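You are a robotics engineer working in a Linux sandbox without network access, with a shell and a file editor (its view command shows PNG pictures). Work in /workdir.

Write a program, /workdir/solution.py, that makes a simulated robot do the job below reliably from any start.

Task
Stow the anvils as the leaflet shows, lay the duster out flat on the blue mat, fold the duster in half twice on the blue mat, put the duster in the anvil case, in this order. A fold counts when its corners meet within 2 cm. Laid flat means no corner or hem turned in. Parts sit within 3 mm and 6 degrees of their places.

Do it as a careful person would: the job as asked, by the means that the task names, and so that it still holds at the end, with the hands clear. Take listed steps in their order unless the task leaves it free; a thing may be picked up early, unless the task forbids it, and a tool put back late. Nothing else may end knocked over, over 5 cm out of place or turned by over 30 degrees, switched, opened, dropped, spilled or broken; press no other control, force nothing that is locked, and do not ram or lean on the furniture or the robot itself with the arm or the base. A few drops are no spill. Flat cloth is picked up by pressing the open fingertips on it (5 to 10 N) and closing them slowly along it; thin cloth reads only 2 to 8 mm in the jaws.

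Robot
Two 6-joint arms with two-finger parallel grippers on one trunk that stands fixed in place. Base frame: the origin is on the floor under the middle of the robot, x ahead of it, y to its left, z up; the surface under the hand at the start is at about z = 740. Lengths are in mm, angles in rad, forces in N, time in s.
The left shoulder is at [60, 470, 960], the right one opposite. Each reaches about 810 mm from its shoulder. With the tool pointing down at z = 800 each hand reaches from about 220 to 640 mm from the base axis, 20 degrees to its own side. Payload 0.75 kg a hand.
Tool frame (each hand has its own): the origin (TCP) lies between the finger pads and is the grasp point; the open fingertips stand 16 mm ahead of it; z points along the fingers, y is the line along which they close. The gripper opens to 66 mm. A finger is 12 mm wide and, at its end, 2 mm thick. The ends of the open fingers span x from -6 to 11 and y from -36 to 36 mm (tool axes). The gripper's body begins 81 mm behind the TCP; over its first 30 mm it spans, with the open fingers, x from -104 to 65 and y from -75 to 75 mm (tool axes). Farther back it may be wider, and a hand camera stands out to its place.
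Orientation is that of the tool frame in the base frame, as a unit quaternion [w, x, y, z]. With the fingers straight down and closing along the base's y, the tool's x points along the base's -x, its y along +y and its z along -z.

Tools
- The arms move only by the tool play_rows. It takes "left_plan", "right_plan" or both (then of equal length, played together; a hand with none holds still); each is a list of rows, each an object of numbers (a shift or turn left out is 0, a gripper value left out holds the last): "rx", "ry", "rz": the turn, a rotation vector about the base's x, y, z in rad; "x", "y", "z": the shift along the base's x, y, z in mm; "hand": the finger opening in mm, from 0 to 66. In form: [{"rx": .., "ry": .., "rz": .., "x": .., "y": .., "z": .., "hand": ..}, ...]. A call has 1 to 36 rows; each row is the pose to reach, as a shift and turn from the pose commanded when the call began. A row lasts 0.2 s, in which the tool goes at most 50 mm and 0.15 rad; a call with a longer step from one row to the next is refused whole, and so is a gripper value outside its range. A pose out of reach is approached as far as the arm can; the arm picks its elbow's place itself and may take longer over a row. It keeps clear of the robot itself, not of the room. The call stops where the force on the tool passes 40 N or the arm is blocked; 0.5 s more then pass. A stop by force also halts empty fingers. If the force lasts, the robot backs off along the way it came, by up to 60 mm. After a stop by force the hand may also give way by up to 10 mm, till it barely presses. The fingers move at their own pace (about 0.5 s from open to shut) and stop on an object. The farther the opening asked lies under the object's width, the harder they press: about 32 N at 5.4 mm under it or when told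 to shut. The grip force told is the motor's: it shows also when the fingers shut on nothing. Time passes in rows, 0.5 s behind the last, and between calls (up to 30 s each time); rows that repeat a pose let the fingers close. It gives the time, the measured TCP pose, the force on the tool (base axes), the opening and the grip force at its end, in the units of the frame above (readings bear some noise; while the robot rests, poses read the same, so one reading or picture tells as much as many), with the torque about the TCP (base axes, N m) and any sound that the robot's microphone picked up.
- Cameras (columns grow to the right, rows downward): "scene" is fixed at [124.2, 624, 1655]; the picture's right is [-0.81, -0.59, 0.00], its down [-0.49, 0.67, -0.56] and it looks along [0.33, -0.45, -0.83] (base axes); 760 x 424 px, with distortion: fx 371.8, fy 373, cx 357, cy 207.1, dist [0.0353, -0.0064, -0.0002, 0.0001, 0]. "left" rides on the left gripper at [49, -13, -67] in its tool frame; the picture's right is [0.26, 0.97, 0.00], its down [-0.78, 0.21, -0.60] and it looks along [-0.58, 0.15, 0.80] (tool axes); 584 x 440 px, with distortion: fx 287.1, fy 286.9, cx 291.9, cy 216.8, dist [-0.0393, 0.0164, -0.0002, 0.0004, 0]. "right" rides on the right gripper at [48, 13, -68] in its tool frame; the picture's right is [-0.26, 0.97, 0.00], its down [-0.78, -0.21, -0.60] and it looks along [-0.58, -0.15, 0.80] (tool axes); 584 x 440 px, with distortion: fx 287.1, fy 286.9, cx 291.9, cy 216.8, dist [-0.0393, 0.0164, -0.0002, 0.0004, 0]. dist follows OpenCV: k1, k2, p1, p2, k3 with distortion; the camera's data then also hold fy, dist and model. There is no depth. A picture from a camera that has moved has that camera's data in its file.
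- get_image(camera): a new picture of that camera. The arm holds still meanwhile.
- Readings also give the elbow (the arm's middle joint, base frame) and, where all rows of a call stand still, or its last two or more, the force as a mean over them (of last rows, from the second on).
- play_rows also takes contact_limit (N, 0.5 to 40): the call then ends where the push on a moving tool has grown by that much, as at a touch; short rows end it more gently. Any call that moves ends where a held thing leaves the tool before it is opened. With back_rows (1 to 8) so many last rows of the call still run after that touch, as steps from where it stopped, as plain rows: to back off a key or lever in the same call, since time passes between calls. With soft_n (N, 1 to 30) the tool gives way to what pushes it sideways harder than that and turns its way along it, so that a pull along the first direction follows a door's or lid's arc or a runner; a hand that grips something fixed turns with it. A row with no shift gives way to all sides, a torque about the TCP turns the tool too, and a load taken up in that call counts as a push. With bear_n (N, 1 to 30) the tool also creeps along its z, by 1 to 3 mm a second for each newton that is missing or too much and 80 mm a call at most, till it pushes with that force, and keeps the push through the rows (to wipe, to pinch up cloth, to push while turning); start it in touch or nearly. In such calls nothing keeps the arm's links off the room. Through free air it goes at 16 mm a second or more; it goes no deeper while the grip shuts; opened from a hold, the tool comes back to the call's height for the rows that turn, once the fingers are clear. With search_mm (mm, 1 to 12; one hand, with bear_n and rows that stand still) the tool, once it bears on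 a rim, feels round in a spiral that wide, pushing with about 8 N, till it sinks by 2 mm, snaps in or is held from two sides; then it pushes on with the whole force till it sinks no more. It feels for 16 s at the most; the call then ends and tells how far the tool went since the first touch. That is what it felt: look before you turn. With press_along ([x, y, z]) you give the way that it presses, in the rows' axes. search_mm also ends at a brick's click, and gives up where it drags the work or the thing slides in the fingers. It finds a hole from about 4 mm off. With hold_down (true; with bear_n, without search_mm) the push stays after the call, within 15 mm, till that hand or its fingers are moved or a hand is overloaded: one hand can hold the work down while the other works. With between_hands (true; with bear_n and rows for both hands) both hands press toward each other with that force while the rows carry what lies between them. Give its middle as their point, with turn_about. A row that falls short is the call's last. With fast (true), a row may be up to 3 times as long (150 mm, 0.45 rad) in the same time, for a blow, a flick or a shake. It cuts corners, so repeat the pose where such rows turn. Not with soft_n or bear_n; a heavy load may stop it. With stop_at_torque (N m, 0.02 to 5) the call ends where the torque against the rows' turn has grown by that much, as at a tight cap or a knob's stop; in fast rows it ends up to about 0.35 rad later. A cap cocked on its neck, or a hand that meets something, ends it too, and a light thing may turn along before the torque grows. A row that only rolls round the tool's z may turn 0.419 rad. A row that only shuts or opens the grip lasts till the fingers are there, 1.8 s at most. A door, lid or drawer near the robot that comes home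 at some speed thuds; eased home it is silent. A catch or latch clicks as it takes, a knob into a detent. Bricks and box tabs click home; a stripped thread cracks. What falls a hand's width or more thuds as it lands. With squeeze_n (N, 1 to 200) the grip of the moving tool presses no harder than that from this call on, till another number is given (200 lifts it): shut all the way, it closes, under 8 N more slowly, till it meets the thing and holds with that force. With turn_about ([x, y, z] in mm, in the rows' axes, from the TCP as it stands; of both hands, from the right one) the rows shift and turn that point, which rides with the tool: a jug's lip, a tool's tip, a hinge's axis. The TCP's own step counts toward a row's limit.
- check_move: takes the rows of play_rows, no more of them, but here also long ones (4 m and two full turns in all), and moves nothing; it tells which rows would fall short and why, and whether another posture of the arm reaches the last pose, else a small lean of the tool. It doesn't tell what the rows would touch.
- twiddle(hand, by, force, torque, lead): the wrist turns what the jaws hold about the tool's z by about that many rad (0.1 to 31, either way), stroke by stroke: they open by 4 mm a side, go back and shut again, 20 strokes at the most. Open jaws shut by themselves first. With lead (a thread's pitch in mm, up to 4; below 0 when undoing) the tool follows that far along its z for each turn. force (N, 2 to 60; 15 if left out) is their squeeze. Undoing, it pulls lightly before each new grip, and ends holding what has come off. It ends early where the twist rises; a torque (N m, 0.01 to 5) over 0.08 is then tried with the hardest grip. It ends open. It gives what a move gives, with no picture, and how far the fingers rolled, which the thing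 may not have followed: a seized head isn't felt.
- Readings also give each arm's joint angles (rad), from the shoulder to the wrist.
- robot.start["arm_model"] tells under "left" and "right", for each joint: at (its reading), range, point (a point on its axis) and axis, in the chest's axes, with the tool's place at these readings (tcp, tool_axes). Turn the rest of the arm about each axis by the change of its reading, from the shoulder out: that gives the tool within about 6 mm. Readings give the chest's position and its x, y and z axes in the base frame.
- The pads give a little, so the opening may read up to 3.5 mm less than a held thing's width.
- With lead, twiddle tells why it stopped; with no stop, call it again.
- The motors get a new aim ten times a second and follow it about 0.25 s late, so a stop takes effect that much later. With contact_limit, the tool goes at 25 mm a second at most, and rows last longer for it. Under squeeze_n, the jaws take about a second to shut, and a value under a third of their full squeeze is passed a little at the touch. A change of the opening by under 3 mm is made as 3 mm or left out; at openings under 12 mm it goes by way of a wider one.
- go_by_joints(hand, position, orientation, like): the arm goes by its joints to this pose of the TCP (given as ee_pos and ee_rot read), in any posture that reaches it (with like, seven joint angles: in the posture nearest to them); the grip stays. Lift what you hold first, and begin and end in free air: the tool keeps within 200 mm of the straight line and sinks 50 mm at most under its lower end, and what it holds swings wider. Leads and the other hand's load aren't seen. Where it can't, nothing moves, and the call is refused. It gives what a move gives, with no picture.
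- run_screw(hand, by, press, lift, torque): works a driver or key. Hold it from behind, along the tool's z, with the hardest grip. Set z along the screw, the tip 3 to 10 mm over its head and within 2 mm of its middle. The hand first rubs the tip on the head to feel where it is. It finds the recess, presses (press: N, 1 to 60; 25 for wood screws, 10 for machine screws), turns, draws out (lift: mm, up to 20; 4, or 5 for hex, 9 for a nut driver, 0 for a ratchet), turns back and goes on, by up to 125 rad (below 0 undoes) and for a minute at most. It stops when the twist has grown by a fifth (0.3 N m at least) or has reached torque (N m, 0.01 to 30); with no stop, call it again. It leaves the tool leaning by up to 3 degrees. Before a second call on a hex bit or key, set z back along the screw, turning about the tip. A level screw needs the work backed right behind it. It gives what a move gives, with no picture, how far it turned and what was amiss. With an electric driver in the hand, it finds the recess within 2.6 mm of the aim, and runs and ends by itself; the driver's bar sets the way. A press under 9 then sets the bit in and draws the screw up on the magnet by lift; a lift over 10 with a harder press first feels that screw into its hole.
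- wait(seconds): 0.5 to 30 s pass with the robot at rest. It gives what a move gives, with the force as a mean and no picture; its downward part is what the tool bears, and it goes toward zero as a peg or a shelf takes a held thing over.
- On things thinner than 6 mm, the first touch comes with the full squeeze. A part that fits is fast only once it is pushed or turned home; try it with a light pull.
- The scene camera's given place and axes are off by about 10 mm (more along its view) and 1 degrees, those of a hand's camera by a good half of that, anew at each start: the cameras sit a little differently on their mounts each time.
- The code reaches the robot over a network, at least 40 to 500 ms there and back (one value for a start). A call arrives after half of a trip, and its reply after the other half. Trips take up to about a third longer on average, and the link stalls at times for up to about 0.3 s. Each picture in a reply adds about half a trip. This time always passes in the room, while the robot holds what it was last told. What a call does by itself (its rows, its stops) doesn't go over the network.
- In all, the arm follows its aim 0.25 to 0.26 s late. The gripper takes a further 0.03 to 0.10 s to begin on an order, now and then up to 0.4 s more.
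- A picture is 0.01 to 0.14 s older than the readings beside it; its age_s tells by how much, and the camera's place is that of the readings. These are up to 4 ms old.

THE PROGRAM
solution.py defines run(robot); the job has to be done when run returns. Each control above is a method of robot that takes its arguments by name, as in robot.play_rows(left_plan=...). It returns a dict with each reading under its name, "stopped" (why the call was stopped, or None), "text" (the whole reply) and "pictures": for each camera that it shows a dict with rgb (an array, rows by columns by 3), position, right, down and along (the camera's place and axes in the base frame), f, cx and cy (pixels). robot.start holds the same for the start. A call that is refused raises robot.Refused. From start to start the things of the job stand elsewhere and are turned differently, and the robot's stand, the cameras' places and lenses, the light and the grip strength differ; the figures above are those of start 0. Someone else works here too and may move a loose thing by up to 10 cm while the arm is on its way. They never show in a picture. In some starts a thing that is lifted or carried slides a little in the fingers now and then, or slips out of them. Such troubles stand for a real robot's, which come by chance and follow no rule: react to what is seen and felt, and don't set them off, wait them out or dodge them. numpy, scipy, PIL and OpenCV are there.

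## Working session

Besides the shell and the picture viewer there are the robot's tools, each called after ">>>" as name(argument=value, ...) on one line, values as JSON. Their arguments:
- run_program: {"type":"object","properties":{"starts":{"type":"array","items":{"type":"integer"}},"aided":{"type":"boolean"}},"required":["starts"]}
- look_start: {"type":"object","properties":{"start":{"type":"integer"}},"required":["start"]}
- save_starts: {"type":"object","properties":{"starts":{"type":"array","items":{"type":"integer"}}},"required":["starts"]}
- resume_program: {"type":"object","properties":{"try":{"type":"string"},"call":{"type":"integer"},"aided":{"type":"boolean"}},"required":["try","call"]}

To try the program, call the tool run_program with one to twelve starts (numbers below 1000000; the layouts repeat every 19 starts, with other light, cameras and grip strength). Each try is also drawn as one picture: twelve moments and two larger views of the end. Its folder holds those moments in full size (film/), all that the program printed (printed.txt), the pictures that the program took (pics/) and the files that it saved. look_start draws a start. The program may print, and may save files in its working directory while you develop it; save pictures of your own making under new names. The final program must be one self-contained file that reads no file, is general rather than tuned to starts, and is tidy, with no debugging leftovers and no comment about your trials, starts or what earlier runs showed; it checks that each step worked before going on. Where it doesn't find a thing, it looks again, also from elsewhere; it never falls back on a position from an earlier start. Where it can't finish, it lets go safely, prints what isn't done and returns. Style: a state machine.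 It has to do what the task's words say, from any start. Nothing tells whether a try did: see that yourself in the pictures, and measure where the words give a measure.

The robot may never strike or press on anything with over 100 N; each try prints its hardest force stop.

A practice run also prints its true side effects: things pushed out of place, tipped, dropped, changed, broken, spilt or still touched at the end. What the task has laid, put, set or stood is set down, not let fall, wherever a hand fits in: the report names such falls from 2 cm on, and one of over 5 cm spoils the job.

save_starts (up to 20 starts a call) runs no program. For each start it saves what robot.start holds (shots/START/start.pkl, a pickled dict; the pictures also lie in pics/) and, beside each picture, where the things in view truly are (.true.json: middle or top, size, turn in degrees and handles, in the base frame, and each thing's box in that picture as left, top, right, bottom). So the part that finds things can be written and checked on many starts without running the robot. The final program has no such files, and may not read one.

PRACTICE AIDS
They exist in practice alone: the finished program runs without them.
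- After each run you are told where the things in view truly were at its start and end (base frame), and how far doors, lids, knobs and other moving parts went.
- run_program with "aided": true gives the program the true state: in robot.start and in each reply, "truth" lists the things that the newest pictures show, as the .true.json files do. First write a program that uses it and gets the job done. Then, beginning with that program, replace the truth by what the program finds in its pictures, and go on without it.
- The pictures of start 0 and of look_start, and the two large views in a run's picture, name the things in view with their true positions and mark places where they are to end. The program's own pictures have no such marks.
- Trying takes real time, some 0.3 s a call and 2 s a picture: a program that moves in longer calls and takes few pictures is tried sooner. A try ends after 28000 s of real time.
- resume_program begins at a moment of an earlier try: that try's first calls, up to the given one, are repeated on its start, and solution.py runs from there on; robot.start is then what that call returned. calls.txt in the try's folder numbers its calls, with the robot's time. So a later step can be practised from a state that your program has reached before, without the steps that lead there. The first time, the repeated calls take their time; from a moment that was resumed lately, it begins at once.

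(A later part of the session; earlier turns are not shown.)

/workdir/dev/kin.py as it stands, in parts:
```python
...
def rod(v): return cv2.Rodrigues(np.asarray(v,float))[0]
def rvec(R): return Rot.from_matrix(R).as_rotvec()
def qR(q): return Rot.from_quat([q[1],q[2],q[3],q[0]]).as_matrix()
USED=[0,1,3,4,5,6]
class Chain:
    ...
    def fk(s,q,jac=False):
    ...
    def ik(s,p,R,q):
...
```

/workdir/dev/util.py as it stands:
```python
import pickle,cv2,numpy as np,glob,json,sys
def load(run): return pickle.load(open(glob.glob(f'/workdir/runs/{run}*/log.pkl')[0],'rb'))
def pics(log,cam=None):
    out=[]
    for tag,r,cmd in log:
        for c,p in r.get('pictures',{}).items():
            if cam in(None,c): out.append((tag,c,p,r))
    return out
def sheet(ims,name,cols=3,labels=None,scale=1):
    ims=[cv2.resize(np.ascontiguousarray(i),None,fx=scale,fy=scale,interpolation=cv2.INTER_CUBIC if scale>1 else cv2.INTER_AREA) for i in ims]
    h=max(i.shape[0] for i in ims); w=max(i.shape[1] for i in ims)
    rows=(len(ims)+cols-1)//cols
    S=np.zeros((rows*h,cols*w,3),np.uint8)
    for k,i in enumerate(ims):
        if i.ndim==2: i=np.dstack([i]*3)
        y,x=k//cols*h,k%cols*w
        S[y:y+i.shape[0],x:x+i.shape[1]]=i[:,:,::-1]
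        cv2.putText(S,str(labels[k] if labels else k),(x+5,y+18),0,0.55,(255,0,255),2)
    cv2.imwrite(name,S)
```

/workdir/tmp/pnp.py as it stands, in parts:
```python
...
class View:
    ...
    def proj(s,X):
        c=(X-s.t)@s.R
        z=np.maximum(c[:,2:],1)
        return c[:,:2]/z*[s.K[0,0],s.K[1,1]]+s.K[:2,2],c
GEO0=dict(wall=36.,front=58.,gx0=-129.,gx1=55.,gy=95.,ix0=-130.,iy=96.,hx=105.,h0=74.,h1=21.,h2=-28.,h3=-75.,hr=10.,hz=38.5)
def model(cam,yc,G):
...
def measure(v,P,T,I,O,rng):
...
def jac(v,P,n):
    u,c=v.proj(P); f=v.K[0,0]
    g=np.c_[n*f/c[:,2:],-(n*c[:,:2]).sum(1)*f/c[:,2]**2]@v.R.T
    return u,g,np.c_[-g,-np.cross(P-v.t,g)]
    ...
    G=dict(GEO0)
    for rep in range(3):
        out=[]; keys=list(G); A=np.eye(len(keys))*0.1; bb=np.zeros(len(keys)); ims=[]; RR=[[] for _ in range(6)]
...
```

View /workdir/tmp/a.png

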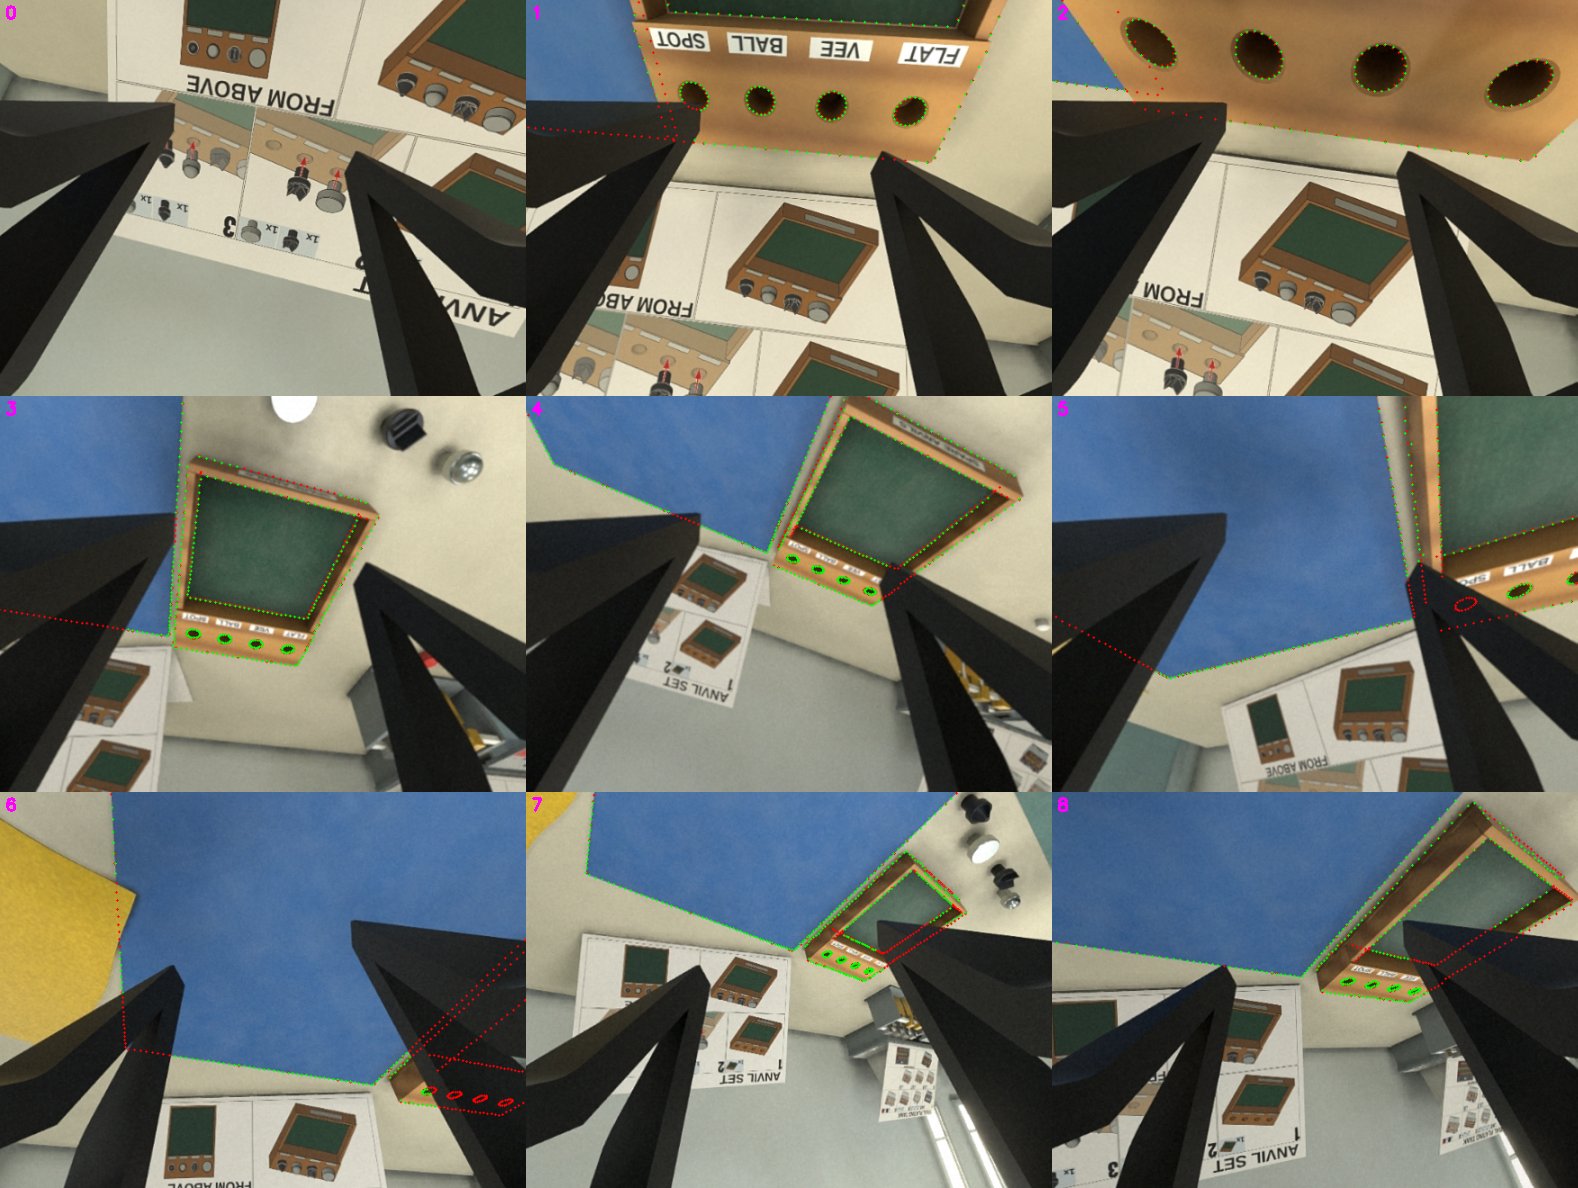

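```bash
cd /workdir; sed -i 's/hx=105.,h0=74.,h1=21.,h2=-28.,h3=-75.,hr=10.,hz=38.5/hx=100.,h0=75.,h1=22.,h2=-28.,h3=-76.,hr=9.8,hz=39./; s/for rep in range(3)/for rep in range(2)/' tmp/pnp.py; python3 tmp/pnp.py | head -4; cat > tmp/reg.py <<'E'
import sys; sys.path.insert(0,'dev')
from util import *; from kin import *
from scipy.optimize import minimize
np.set_printoptions(suppress=True,linewidth=200,precision=2)
out=pickle.load(open('tmp/pnp.pkl','rb'))
def skew(v): return np.array([[0,-v[2],v[1]],[v[2],0,-v[0]],[-v[1],v[0],0]])
groups={}
for o in out:
    if o['n']<60 or o['med']>0.35: continue
    h=o['h']; ch=Chain(o['start'],h); q=np.array(o['r'][h+'_joint angles'])[USED]
    p,R,J,P,A=ch.fk(q,True)
    Jc=np.vstack([np.cross(A,o['t0']-P).T,A.T])
    masses=[(0.8,(P[1]+P[2])/2*0.6+P[2]*0.4,1),(0.33,P[2]*0.5+P[3]*0.5,2),(0.41,(P[3]+P[4])/2,3),(0.12,(P[4]+P[5])/2,4),(0.6,p-R[:,2]*105-R[:,0]*12,5)]
    tau=np.array([sum(np.cross(c-P[j],[0,0,-9.81*m])@A[j] for m,c,k in masses if k>=j) for j in range(6)])/1000
    qs=[np.array(x[h+'_joint angles'])[USED] for x in o['prev']]
    dq=np.tanh((qs[-1]-qs[max(0,len(qs)-2)])/0.02)
    F=dict(off=Jc*0.01,mount_t=np.vstack([R,np.zeros((3,3))]),mount_r=np.vstack([np.zeros((3,3)),R])*0.01,
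      flex=(Jc*tau*0.01),sgn=Jc*np.tanh(tau/0.03)*0.01,back=Jc*dq*0.01,base_t=np.vstack([np.eye(3),np.zeros((3,3))]),base_r=np.vstack([-skew(o['t0']-P[1]),np.eye(3)])*0.01,
      link=np.vstack([np.c_[P[2]-P[1],P[4]-P[2]]/300,np.zeros((3,2))]),scale=Jc*(q-[0.5,0.4,1.4,0,1.2,0])*0.01)
    y=np.r_[o['t']-o['t0'],rvec(o['R']@o['R0'].T)]
    groups.setdefault((o['run'],h),[]).append((F,y,o['cov'],Jc,q,tau,dq))
names=list(F)
sizes=[F[k].shape[1] for k in names]
def solve(x,verbose=False):
    sd=np.exp(x[:sum(sizes)]); jn=np.exp(x[sum(sizes):])*0.01; tot=0
    for key,G in groups.items():
        H=np.diag(1/sd**2); b=np.zeros(len(sd)); c=2*np.log(sd).sum()
        for F,y,cov,Jc,*_ in G:
            X=F['all'] if 'all' in F else F.setdefault('all',np.hstack([F[k] for k in names]))
            C=cov+(Jc*jn**2)@Jc.T; W=np.linalg.inv(C)
            H+=X.T@W@X; b+=X.T@W@y; c+=y@W@y+np.linalg.slogdet(C)[1]
        th=np.linalg.solve(H,b); tot+=c-b@th+np.linalg.slogdet(H)[1]
        if verbose:
            print(key,len(G)); i=0
            s=''
            for k,n in zip(names,sizes):
                if sd[i:i+n].max()>0.08: s+=f' {k} {th[i:i+n]}'
                i+=n
            print(s)
            r=np.array([y-F['all']@th for F,y,*_ in G]); print('   res',1.48*np.median(abs(r),0)*[1,1,1,57,57,57])
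    return tot
if __name__=='__main__':
  x0=np.r_[np.zeros(sum(sizes)),np.full(6,-1.5)]
  r=minimize(solve,x0,method='L-BFGS-B',bounds=[(-4,3)]*len(x0),options=dict(maxiter=40))
  i=0
  for k,n in zip(names+['noise'],sizes+[6]): print(k,np.exp(r.x[i:i+n])); i+=n
  solve(r.x,True)
E
time python3 tmp/reg.py
```

```text
{'wall': 35.76, 'front': 58.07, 'gx0': -128.79, 'gx1': 55.28, 'gy': 94.87, 'ix0': -130.3, 'iy': 95.81, 'hx': 99.89, 'h0': 74.98, 'h1': 22.11, 'h2': -27.85, 'h3': -75.82, 'hr': 9.81, 'hz': 39.07}
[(-0.05, 0.09), (-0.18, 0.4), (-0.04, 0.16), (0.02, 0.15), (0.4, 0.49), (-0.06, 0.19)]
{'wall': 35.66, 'front': 58.05, 'gx0': -128.71, 'gx1': 55.57, 'gy': 94.8, 'ix0': -130.42, 'iy': 95.75, 'hx': 99.85, 'h0': 74.97, 'h1': 22.15, 'h2': -27.79, 'h3': -75.76, 'hr': 9.82, 'hz': 39.08}
[(-0.04, 0.09), (-0.13, 0.38), (-0.04, 0.15), (0.01, 0.12), (0.36, 0.46), (-0.07, 0.2)]
off [0.93 0.49 0.21 4.03 2.61 3.22]
mount_t [4.33 2.42 3.72]
mount_r [1.23 0.69 3.62]
flex [1.   0.02 0.02 0.19 0.03 0.85]
sgn [1.   0.49 0.21 0.02 0.02 0.03]
back [0.02 0.02 0.02 0.02 0.02 0.02]
base_t [5.66 1.95 1.56]
base_r [0.3  0.7  1.03]
link [0.39 0.84]
scale [0.04 0.08 0.02 0.02 0.04 0.03]
noise [0.02 0.02 0.02 0.03 0.02 0.02]
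('002', 'right') 1
 off [ 0.61  0.25  0.01 -3.31 -2.84  1.56] mount_t [1.62 1.27 3.  ] mount_r [-0.04 -0.18  0.8 ] flex [ 0.  0.  0. -0. -0. -0.] sgn [ 0.    0.25  0.01 -0.   -0.   -0.  ] base_t [-2.87  0.81 -0.53] base_r [-0.12 -0.06  0.76] link [-0.01  0.08]
   res [0.11 0.86 0.01 0.09 0.01 0.02]
('002', 'left') 13
 off [-0.73 -0.26 -0.2   4.96  2.63 -1.41] mount_t [-7.86  3.1  -3.92] mount_r [ 1.73  0.13 -1.76] flex [ 0.    0.01 -0.01 -0.02  0.    0.  ] sgn [ 0.   -0.26 -0.19 -0.    0.02  0.  ] base_t [ 3.75  0.59 -0.26] base_r [-0.05  0.75  0.9 ] link [0.25 0.07]
   res [0.59 0.89 0.6  0.17 0.14 0.09]
('004_start13', 'right') 27
 off [ 0.03  0.32 -0.22 -0.25  0.95 -3.61] mount_t [ 1.85 -1.4  -0.14] mount_r [-0.76  0.2  -2.68] flex [ 0.    0.01 -0.    0.11  0.    0.03] sgn [ 0.    0.32 -0.22 -0.   -0.01  0.  ] base_t [-0.69  0.43 -0.12] base_r [ 0.04 -0.57  0.04] link [0.37 1.09]
   res [1.36 0.67 0.46 0.07 0.16 0.08]
('004_start13', 'left') 27
 off [ 0.49 -0.16  0.06 -3.35 -2.34  0.52] mount_t [-5.14 -1.47  3.74] mount_r [ 0.23  0.83 -1.28] flex [ 0.    0.    0.    0.1   0.   -0.18] sgn [ 0.   -0.16  0.06 -0.   -0.01 -0.01] base_t [-5.67 -0.78 -2.55] base_r [-0.04  0.08 -0.61] link [0.21 0.87]
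   res [0.63 0.78 0.48 0.06 0.1  0.06]
('004_start8', 'right') 23
 off [-0.47  0.18 -0.15  2.84 -3.78  3.7 ] mount_t [-2.46 -0.6  -6.07] mount_r [1.5  0.08 5.43] flex [ 0.   -0.   -0.    0.25 -0.    0.11] sgn [ 0.    0.18 -0.14 -0.    0.    0.  ] base_t [-9.9   0.49  0.3 ] base_r [ 0.26 -0.12 -0.58] link [0.29 0.25]
   res [1.32 1.03 0.7  0.09 0.15 0.12]
('004_start8', 'left') 27
 off [ 0.35 -0.08  0.05 -1.9  -4.06  0.55] mount_t [-1.5  -1.19  5.06] mount_r [-0.97  1.5   2.85] flex [ 0.   -0.01  0.   -0.01 -0.   -0.16] sgn [ 0.   -0.08  0.05  0.01  0.   -0.01] base_t [-8.84  1.01 -1.32] base_r [-0.05  0.2  -0.43] link [0.34 0.91]
   res [0.78 0.65 0.61 0.07 0.13 0.07]
('004_start1/', 'right') 27
 off [ 0.6   0.63  0.07 -3.84 -1.24  1.01] mount_t [ 5.75  4.07 -0.15] mount_r [-0.13 -0.39 -3.46] flex [ 0.    0.02  0.   -0.01 -0.   -0.3 ] sgn [ 0.    0.63  0.06  0.01  0.   -0.01] base_t [-2.83  0.41  0.3 ] base_r [-0.05 -1.55  0.74] link [0.49 1.24]
   res [1.31 1.22 0.89 0.16 0.16 0.07]
('004_start1/', 'left') 27
 off [-1.03 -0.31  0.    7.49  0.1  -3.56] mount_t [ 0.64 -0.18 -1.52] mount_r [ 2.   -0.37  2.12] flex [ 0.    0.01 -0.    0.02  0.   -0.07] sgn [ 0.   -0.31  0.    0.01  0.01 -0.  ] base_t [-0.05  4.73 -2.51] base_r [-0.71  0.25  1.27] link [-0.3   0.18]
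   res [0.61 0.42 0.44 0.06 0.11 0.03]
real	0m7.365s
user	0m11.416s
sys	0m0.024s
```

>>> save_starts(starts=[19,20,21,22,23,24,25,26,27,28,29,30,31,32,33,34,35,36,37,38])

```text
shots/19: start.pkl, pics/000_scene.true.json, pics/000_right.true.json, pics/000_left.true.json
shots/20: start.pkl, pics/000_scene.true.json, pics/000_right.true.json, pics/000_left.true.json
shots/21: start.pkl, pics/000_scene.true.json, pics/000_right.true.json, pics/000_left.true.json
shots/22: start.pkl, pics/000_scene.true.json, pics/000_right.true.json, pics/000_left.true.json
shots/23: start.pkl, pics/000_scene.true.json, pics/000_right.true.json, pics/000_left.true.json
shots/24: start.pkl, pics/000_scene.true.json, pics/000_right.true.json, pics/000_left.true.json
shots/25: start.pkl, pics/000_scene.true.json, pics/000_right.true.json, pics/000_left.true.json
shots/26: start.pkl, pics/000_scene.true.json, pics/000_right.true.json, pics/000_left.true.json
shots/27: start.pkl, pics/000_scene.true.json, pics/000_right.true.json, pics/000_left.true.json
shots/28: start.pkl, pics/000_scene.true.json, pics/000_right.true.json, pics/000_left.true.json
shots/29: start.pkl, pics/000_scene.true.json, pics/000_right.true.json, pics/000_left.true.json
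shots/30: start.pkl, pics/000_scene.true.json, pics/000_right.true.json, pics/000_left.true.json
shots/31: start.pkl, pics/000_scene.true.json, pics/000_right.true.json, pics/000_left.true.json
shots/32: start.pkl, pics/000_scene.true.json, pics/000_right.true.json, pics/000_left.true.json
shots/33: start.pkl, pics/000_scene.true.json, pics/000_right.true.json, pics/000_left.true.json
shots/34: start.pkl, pics/000_scene.true.json, pics/000_right.true.json, pics/000_left.true.json
shots/35: start.pkl, pics/000_scene.true.json, pics/000_right.true.json, pics/000_left.true.json
shots/36: start.pkl, pics/000_scene.true.json, pics/000_right.true.json, pics/000_left.true.json
shots/37: start.pkl, pics/000_scene.true.json, pics/000_right.true.json, pics/000_left.true.json
shots/38: start.pkl, pics/000_scene.true.json, pics/000_right.true.json, pics/000_left.true.json
```

```bash
cd /workdir; python3 -c "
import sys; sys.path.insert(0,'dev'); sys.path.insert(0,'tmp')
from pnp import *
L=load('002'); P=pics(L,'left')
v=View(P[9][2]); im=(255*(v.rgb/255.)**0.5).astype(np.uint8)
sheet([im[60:330,60:540]],'tmp/a.png',1,scale=2.5)
for h in ('left','right'):
  T=[];RR=[]
  for s in range(19):
    d=pickle.load(open(f'shots/{s}/start.pkl','rb')); p=d['pictures'][h]; R=qR(d[h+'_ee_rot'])
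    T.append(R.T@(p['position']-d[h+'_ee_pos'])); RR.append(R.T@np.c_[p['right'],p['down'],p['along']])
  np.set_printoptions(precision=4)
  print(np.mean(T,0),np.std(T,0)); print(np.mean(RR,0).T, np.std(RR,0).max())
"
```

```text
[ 47.2707 -12.5873 -69.0718] [0.6596 0.5856 0.3481]
[[ 0.2564  0.9666 -0.0001]
 [-0.7758  0.2057 -0.5965]
 [-0.5765  0.153   0.8026]] 0.0013957987037765665
[ 47.5914  12.2844 -68.287 ] [0.6959 0.5411 0.1743]
[[-0.2566  0.9665  0.0002]
 [-0.7756 -0.2057 -0.5967]
 [-0.5767 -0.1533  0.8024]] 0.0009667453560878537
```

View /workdir/tmp/a.png

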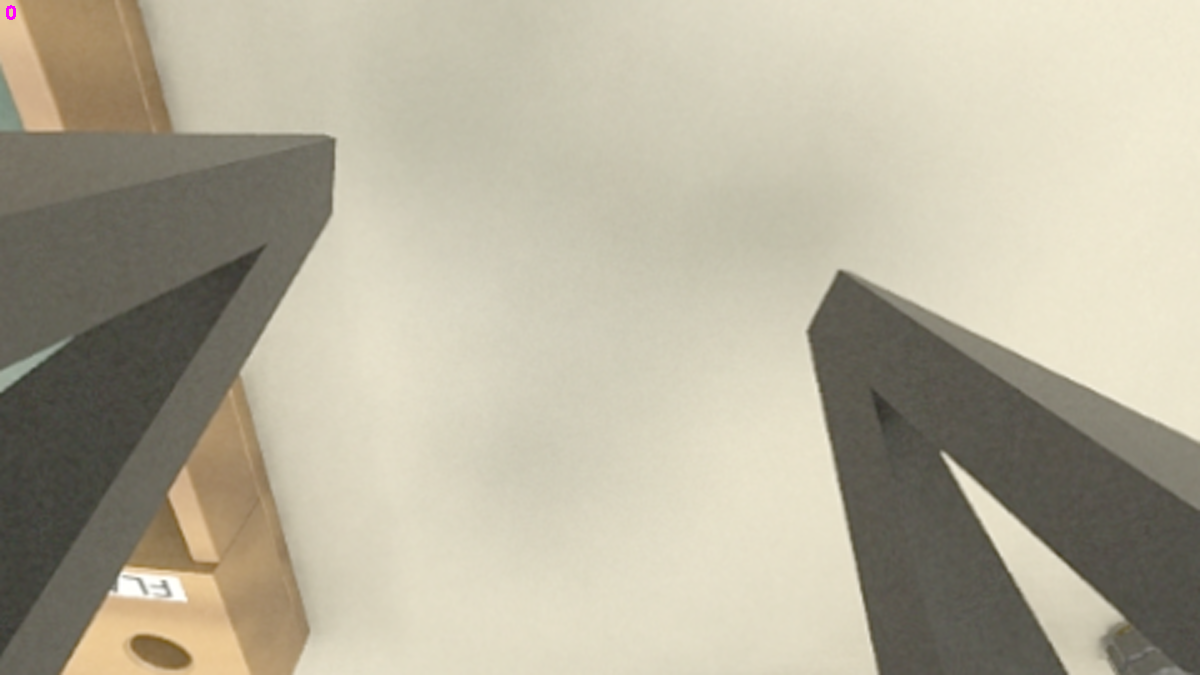

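```bash
cd /workdir; cat > tmp/fing.py <<'E'
import sys; sys.path.insert(0,'dev'); sys.path.insert(0,'tmp')
from pnp import *
L=load('004_start13'); T=[]
for tag,r,cmd in L:
    if 'left_ee_pos' in r: last=r
    if 'left' in r.get('pictures',{}):
        p=r['pictures']['left']; R=qR(last['left_ee_rot']); T.append(R.T@(p['position']-last['left_ee_pos']))
print(np.array(T)[[0,1,2,3,4,5]],np.std(T[1:],0))
G=dict(xa=-3.,za=16.,xb=7.,zb=16.,xa2=-18.,xb2=7.,xc=22.,yc=12.)
def fmodel(G,gap):
    P=[];T=[]
    for sg in(-1,1):
        y=gap/2
        a=np.array([G['xa'],sg*y,G['za']]);b=np.array([G['xb'],sg*y,G['zb']]);a2=np.array([G['xa2'],sg*y,-30]);b2=np.array([G['xb2'],sg*(y+2),16]);c=np.array([G['xc'],sg*(y+G['yc']),-20])
        for p,q,n in((a2,a,24),(a,b,8),(b2,c,24)):
            t=np.linspace(0.06,0.94,n)[:,None] if n>8 else np.linspace(0.2,0.8,n)[:,None]
            P.append(p+(q-p)*t); T.append(np.tile(-sg*(q-p)/np.linalg.norm(q-p),(n,1)))
    return np.vstack(P),np.vstack(T)
def ffit(v,G,gap,t0,R0):
    v.t,v.R=t0.copy(),R0.copy(); W0=np.diag([1/4.**2]*3+[1/0.008**2]*3)
    P,T=fmodel(G,gap); I=np.full(len(P),16); O=np.full(len(P),32)
    for rng,sg in((50,15),(25,6),(10,2),(4,0.8),(3,0.5)):
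        ok,U,n=measure(v,P,T,I,O,rng)
        for it in range(5):
            u,g,J=jac(v,P[ok],n[ok]); r=((U[ok]-u)*n[ok]).sum(1)
            w=1/(1+(r/sg/2.5)**2)**2/sg**2/4
            H=J.T@(J*w[:,None])
            d=np.linalg.solve(H+W0,J.T@(w*r)-W0@np.r_[v.t-t0,rvec(v.R@R0.T)])
            v.t=v.t+d[:3]; v.R=rod(d[3:])@v.R
        if sg<=STOP: break
    return dict(ok=ok,U=U,r=r,w=w,J=J,g=g,cov=np.linalg.inv(H+W0))
V=[]
for s in range(39):
    d=pickle.load(open(f'shots/{s}/start.pkl','rb'))
    for h in('left','right'):
        v=View(d['pictures'][h]); R=qR(d[h+'_ee_rot']); v.L=np.where(v.g<0.36,16,32).astype(np.uint8); del v.a,v.b,v.g
        V.append((v,d[h+'_finger_gap'],R.T@(v.t-d[h+'_ee_pos']),R.T@v.R))
keys=list(G)
for STOP in (6,6,2,2,2,0.8,0.8,0.5,0.5,0.5):
    A=np.eye(len(keys))*0.02; A[1,1]=1e4; bb=np.zeros(len(keys)); E=[]; ims=[]; rr=[]
    for v,gap,t0,R0 in V:
        F=ffit(v,G,gap,t0,R0); P0=fmodel(G,gap)[0]
        Jg=np.array([(((fmodel({**G,k:G[k]+1e-3},gap)[0]-P0)/1e-3)[F['ok']]*F['g']).sum(1) for k in keys]).T
        B=F['J'].T@(Jg*F['w'][:,None]); A+=Jg.T@(Jg*F['w'][:,None])-B.T@F['cov']@B; bb+=Jg.T@(F['w']*F['r'])
        E.append(np.r_[v.t-t0,np.degrees(rvec(v.R@R0.T))]); rr.append(np.median(abs(F['r'])))
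        im=v.rgb.copy()
        for x in v.proj(P0)[0]: cv2.circle(im,tuple(np.clip(x,-99,999).round().astype(int)),1,(255,0,0),-1)
        ims.append(im)
    for k,x in zip(keys,np.linalg.solve(A,bb)): G[k]+=x
    print({k:round(float(x),2) for k,x in G.items()},np.round(np.percentile(rr,[50,90,100]),2))
E=np.array(E); print(E[::2].mean(0),E[1::2].mean(0),E.std(0),np.sqrt(np.diag(F['cov'])))
print(E[[0,1,2,3,16,17,26,27]])
sheet(ims[:4],'tmp/a.png',2)
E
python3 tmp/fing.py
```

```text
[[ 46.77 -12.7  -69.07]
 [ 46.63 -12.55 -68.59]
 [ 47.   -11.97 -69.05]
 [ 46.35 -11.8  -68.66]
 [ 47.29 -11.47 -69.14]
 [ 46.62 -12.91 -68.83]] [0.34 0.44 0.23]
{'xa': 0.2, 'za': 16.0, 'xb': 8.56, 'zb': 13.23, 'xa2': -8.62, 'xb2': 7.9, 'xc': 17.28, 'yc': 11.13} [5.38 6.14 6.66]
{'xa': -0.66, 'za': 16.0, 'xb': 15.98, 'zb': 12.43, 'xa2': -9.15, 'xb2': 8.55, 'xc': 17.44, 'yc': 12.3} [0.92 1.21 1.8 ]
{'xa': -0.75, 'za': 16.0, 'xb': 18.2, 'zb': 13.49, 'xa2': -9.29, 'xb2': 8.64, 'xc': 17.75, 'yc': 11.62} [0.46 0.61 0.81]
{'xa': -0.79, 'za': 16.0, 'xb': 21.53, 'zb': 13.96, 'xa2': -9.33, 'xb2': 8.69, 'xc': 17.8, 'yc': 11.63} [0.46 0.62 0.73]
{'xa': -0.79, 'za': 16.0, 'xb': 24.1, 'zb': 14.09, 'xa2': -9.34, 'xb2': 8.72, 'xc': 17.76, 'yc': 11.84} [0.44 0.59 0.81]
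{'xa': -1.17, 'za': 16.0, 'xb': 13.68, 'zb': 17.01, 'xa2': -9.7, 'xb2': 8.64, 'xc': 17.71, 'yc': 11.7} [0.23 0.35 0.44]
{'xa': -1.16, 'za': 16.0, 'xb': -6.07, 'zb': 15.45, 'xa2': -9.6, 'xb2': 8.69, 'xc': 17.97, 'yc': 11.03} [0.24 0.37 0.47]
{'xa': -1.68, 'za': 16.0, 'xb': -6.3, 'zb': 17.21, 'xa2': -10.09, 'xb2': 8.63, 'xc': 17.66, 'yc': 11.76} [0.15 0.25 0.33]
{'xa': -1.12, 'za': 16.0, 'xb': -6.31, 'zb': 17.95, 'xa2': -9.55, 'xb2': 9.25, 'xc': 18.19, 'yc': 12.07} [0.14 0.25 0.33]
{'xa': -1.06, 'za': 16.0, 'xb': -6.64, 'zb': 18.43, 'xa2': -9.49, 'xb2': 9.31, 'xc': 18.22, 'yc': 12.16} [0.14 0.24 0.34]
[0.6  1.22 1.93 1.11 0.11 0.38] [-0.28 -2.15  1.72 -1.19 -0.07 -0.46] [4.09 2.99 5.5  1.2  0.5  0.52] [0.19 0.36 0.25 0.   0.   0.  ]
[[-6.02  3.16 -1.7   1.22 -0.45  0.28]
 [ 0.82 -2.66  6.41 -1.37  0.83 -0.34]
 [ 1.21  1.    1.61  1.45 -0.18  0.48]
 [ 4.85  2.66  0.09 -1.64  0.4  -0.66]
 [-0.21  0.62  6.46  1.04  0.81  0.98]
 [-0.5  -3.97 -3.71 -0.33 -0.08 -0.06]
 [-2.92  2.05  6.53  1.67  0.12  0.42]
 [ 1.66 -1.41  1.11 -1.38  0.41 -0.44]]
```

```bash
cd /workdir; python3 - <<'E'
s=open('tmp/fing.py').read()
s=s.replace("G=dict(xa=-3.,za=16.,xb=7.,zb=16.,xa2=-18.,xb2=7.,xc=22.,yc=12.)","G=dict(xa=-1.,za=16.,zb=16.,xa2=-9.5,xb2=9.,xc=18.,yc=12.,ya2=0.)").replace("G['xb'],sg*y","G['xa']+10,sg*y").replace("G['xa2'],sg*y,","G['xa2'],sg*(y+G['ya2']),").replace("(6,6,2,2,2,0.8,0.8,0.5,0.5,0.5)","(6,2,2,0.8,0.8,0.5,0.5)")
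open('tmp/fing.py','w').write(s)
E
python3 tmp/fing.py | tail -16
```

```text
{'xa': -0.84, 'za': 16.0, 'zb': 14.91, 'xa2': -15.01, 'xb2': 8.67, 'xc': 16.34, 'yc': 16.19, 'ya2': 3.16} [0.74 1.14 1.63]
{'xa': -1.02, 'za': 16.0, 'zb': 15.62, 'xa2': -16.94, 'xb2': 8.68, 'xc': 15.98, 'yc': 17.47, 'ya2': 4.16} [0.2  0.31 0.41]
{'xa': -1.04, 'za': 16.0, 'zb': 15.65, 'xa2': -17.09, 'xb2': 8.69, 'xc': 15.94, 'yc': 17.56, 'ya2': 4.25} [0.16 0.29 0.5 ]
{'xa': -1.08, 'za': 16.0, 'zb': 15.83, 'xa2': -17.14, 'xb2': 8.7, 'xc': 16.1, 'yc': 17.1, 'ya2': 4.26} [0.1  0.14 0.35]
{'xa': -1.05, 'za': 16.0, 'zb': 15.84, 'xa2': -17.1, 'xb2': 8.74, 'xc': 16.15, 'yc': 17.1, 'ya2': 4.27} [0.09 0.14 0.31]
{'xa': -1.02, 'za': 16.0, 'zb': 15.87, 'xa2': -17.02, 'xb2': 8.78, 'xc': 16.25, 'yc': 16.9, 'ya2': 4.25} [0.08 0.11 0.27]
{'xa': -1.01, 'za': 16.0, 'zb': 15.87, 'xa2': -17.02, 'xb2': 8.79, 'xc': 16.26, 'yc': 16.88, 'ya2': 4.25} [0.08 0.1  0.27]
[ 0.5  -1.28  0.73  0.06  0.09 -0.13] [-0.44  0.43  0.58 -0.06 -0.08  0.09] [4.62 2.99 5.88 0.3  0.33 0.3 ] [0.19 0.33 0.21 0.   0.   0.  ]
[[-6.83  1.58 -3.45  0.6   0.01  0.02]
 [ 0.75 -0.13  5.74 -0.2   0.67  0.26]
 [ 1.16 -0.8  -0.02  0.94 -0.1   0.16]
 [ 5.24  6.05 -0.48 -0.27 -0.04  0.1 ]
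 [-0.42 -2.29  5.69 -0.33  0.74  0.33]
 [-0.68 -1.7  -5.43  0.71  0.    0.37]
 [-3.52 -0.76  5.39  0.35  0.36 -0.19]
 [ 1.9   1.08  0.03 -0.34  0.16  0.11]]
```

```bash
cd /workdir; cat > tmp/lag.py <<'E'
import sys; sys.path.insert(0,'dev')
from util import *; from kin import *
np.set_printoptions(suppress=True,linewidth=220,precision=1)
for run in ['004_start13','004_start8','004_start1']:
  L=pickle.load(open(f'runs/{run}/log.pkl','rb'))
  for h in('left','right'):
    ch=Chain(L[0][1],h); X=[];Y=[];prev=L[0][2][h]; creep=[]
    for tag,r,cmd in L:
        if 'left_ee_pos' not in r: continue
        q=np.array(r[h+'_joint angles'])[USED]
        if tag=='wait' and moved: creep.append((q-qp)*1000)
        qp=q; moved=False
        if tag!='move' or np.allclose(prev[0],cmd[h][0]): continue
        moved=True
        p,R=cmd[h]; qc,e=ch.ik(p,R,q); qb,_=ch.ik(p+(prev[0]-p)*0.1,rod(rvec(prev[1]@R.T)*0.1)@R,qc); prev=cmd[h]
        p,R,J,P,A=ch.fk(q,True)
        masses=[(0.8,(P[1]+P[2])/2*0.6+P[2]*0.4,1),(0.33,P[2]*0.5+P[3]*0.5,2),(0.41,(P[3]+P[4])/2,3),(0.12,(P[4]+P[5])/2,4),(0.6,p-R[:,2]*105-R[:,0]*12,5)]
        tau=np.array([sum(np.cross(c-P[j],[0,0,-9.81*m])@A[j] for m,c,k in masses if k>=j) for j in range(6)])/1000
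        tf=J.T@np.r_[np.array(r[h+'_force'])/1000,r[h+'_moment']]
        Ji=np.linalg.inv(J)
        X.append(np.c_[np.diag(np.tanh((qc-qb)/0.005)),np.diag(tau)[:,1:5],Ji[:,:3]*1000,Ji[:,3:]@R]); Y.append((qc-q)*1000)
        if run[-2:]=='13' and h=='left' and len(X)<16: print((qc-qb)*1000,Y[-1],tf*10,tau[[1,2,4]])
    th=np.linalg.lstsq(np.vstack(X),np.hstack(Y),rcond=None)[0]
    res=np.array([y-x@th for x,y in zip(X,Y)])
    print(run,h,'fric',th[:6],'grav',th[6:10],'p0',th[10:13],'r0',th[13:],'res',res.std(0),'creep',abs(np.array(creep)).max(0))
    print('    start rot',rvec(np.diag([-1,1,-1]).T@qR(L[0][1][h+'_ee_rot']))*1000)
E
python3 tmp/lag.py
```

```text
[ 28.1  -3.5   5.  -43.9 -22.8  58.6] [ -2.8 -18.9   6.4   2.6  -1.7  -1.7] [  5.1   3.5 -26.4  -0.2 -18.9   0.7] [5.2 3.6 0.2]
[ -7.7  72.6 -85.7   8.   38.4 -85.7] [  0.5   4.6 -11.2  -4.    2.7   5.9] [-6.  12.9 36.8 -1.1 23.9 -0.1] [8.  3.5 0.1]
[ 31.6 -19.8  27.7 -53.9 -29.1  71.5] [  3.3 -20.3   4.6 -17.6  -0.5  19.8] [  9.4   6.1 -32.2  -0.3 -21.6   0.5] [6.7 3.5 0.3]
[ -56.7   92.1 -199.6   18.2  170.1 -126. ] [  7.5 -43.5  63.7 -10.8 -51.9 -16.1] [ 7.4 13.7 35.3 -5.5 28.4  0.3] [7.3 3.4 0.1]
[  49.9  175.6 -277.3  -18.4  178.8  217. ] [-2.8 -4.1 -2.   1.4 -3.4  9.2] [-10.5  19.6  40.7   3.2  34.7  -0. ] [9.  3.6 0.2]
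[-55.2  -2.5 -12.2  34.   60.7  -8.4] [  1.8 -26.6  -5.4  15.1   4.6  -0.2] [-1.2 21.3  3.8 -1.5 -9.8  0. ] [ 7.8  3.4 -0. ]
[   2.3   16.1   17.7  108.8  -28.7 -310.4] [  8.9  -2.3  12.2 -12.  -26.5   8. ] [ -3.5 -15.3 -18.6   0.7  -5.9  -0.7] [6.6 3.3 0.2]
[ -3.  -36.6   3.4 -29.9  41.3  48. ] [  8.4 -16.3  12.7 -27.9 -11.7  28.9] [ -4.   -2.9 -28.5   0.1 -19.2   0.5] [4.6 3.6 0.3]
[  7.   61.8 -70.9  10.1  48.1  48.9] [  5.9   3.8  -9.4 -10.8   0.2  11.1] [ 1.4  4.  19.4  1.3 13.5 -0. ] [7.3 3.4 0. ]
[-27.3  -2.3 -23.2   1.2  20.9   3.8] [  1.5 -31.2  12.9  -5.   -8.8   8.1] [-5.1 16.5  7.7 -2.2 -3.8  0.1] [7.1 3.5 0.1]
[15.5 -6.6  2.7 -4.4 -3.  59.5] [ -0.9 -24.7   3.2  -0.6  -0.1   1.1] [  1.7  -5.  -37.2   0.9 -26.1  -0. ] [6.6 3.5 0.1]
[ -19.    12.1   12.9   31.7  -50.9 -107.2] [  7.9   3.2  -3.7 -17.8  -0.2  19.8] [ -2.5 -16.2 -14.1  -0.5  -2.9  -0.3] [6.8 3.6 0.3]
[ 32.7 -36.5  56.5 -54.2 -29.4  54.8] [  8.6 -13.    7.  -43.4 -11.   49.4] [  0.3   3.  -25.2  -0.2 -13.    0.4] [4.2 3.2 0.4]
[ -19.4   88.2 -165.1   11.5  123.    47. ] [ -0.9   6.2 -12.3  -1.3   7.1   6.3] [-3.6 17.2 38.9 -0.8 25.  -0.1] [7.6 3.6 0.1]
[ 24.7 -14.2  40.5   6.3 -26.6   5.7] [  0.4 -13.2  -6.9   3.8   2.5   5.1] [  0.6   2.9 -30.   -0.3 -20.8  -0.1] [6.3 3.3 0.1]
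004_start13 left fric [-0.4 12.9  3.3  4.1  1.1  3.3] grav [ -3.4  -2.5 -10.    0.7] p0 [-0.7  1.7 -7.8] r0 [-11.3  14.8  -3.5] res [3.1 7.7 7.3 3.1 5.  4.3] creep [0. 2. 2. 1. 1. 0.]
    start rot [-10.  10.   2.]
004_start13 right fric [ 1.  14.4  7.2  2.7  3.8  2.2] grav [ -2.9  -1.2 -11.9  -8.4] p0 [ 1.  -0.4 -8.7] r0 [18.7 12.5  0.3] res [3.1 3.7 4.9 3.3 3.5 3.1] creep [0. 2. 2. 0. 2. 0.]
    start rot [14. 10. -6.]
004_start8 left fric [ 1.3 11.4  5.8  2.9  2.4  2.8] grav [ -2.6  -1.5  -2.8 -23.6] p0 [-0.8  0.7 -7.5] r0 [-15.9  12.5  -0.6] res [2.7 6.3 5.2 2.4 4.4 4.2] creep [0. 2. 2. 0. 1. 0.]
    start rot [-12.   8.   4.]
004_start8 right fric [ 1.1 13.   6.8  2.8  3.5  3. ] grav [-2.6 -1.9 -5.  -7.2] p0 [-0.7 -0.8 -6.5] r0 [12.  13.   0.4] res [2.5 5.8 9.2 3.4 6.2 4.1] creep [0. 2. 2. 2. 2. 0.]
    start rot [10. 10. -4.]
004_start1 left fric [ 1.6 13.   6.6  1.9  2.6  3.6] grav [ -3.1  -1.9 -12.8   0.7] p0 [-0.3  0.4 -6.5] r0 [-5.9 17.9  0.2] res [3.2 5.8 4.2 2.6 2.8 3.9] creep [0. 0. 2. 2. 2. 0.]
    start rot [-2. 14.  2.]
004_start1 right fric [-0.1 13.5  6.6  2.7  2.8  3.5] grav [ -2.9  -2.4 -13.4  -9.8] p0 [ 0.3  0.6 -8.3] r0 [17.3 12.7  0.7] res [2.5 4.6 3.2 2.  3.3 2.8] creep [0. 2. 2. 1. 2. 0.]
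    start rot [12.  8. -4.]
```

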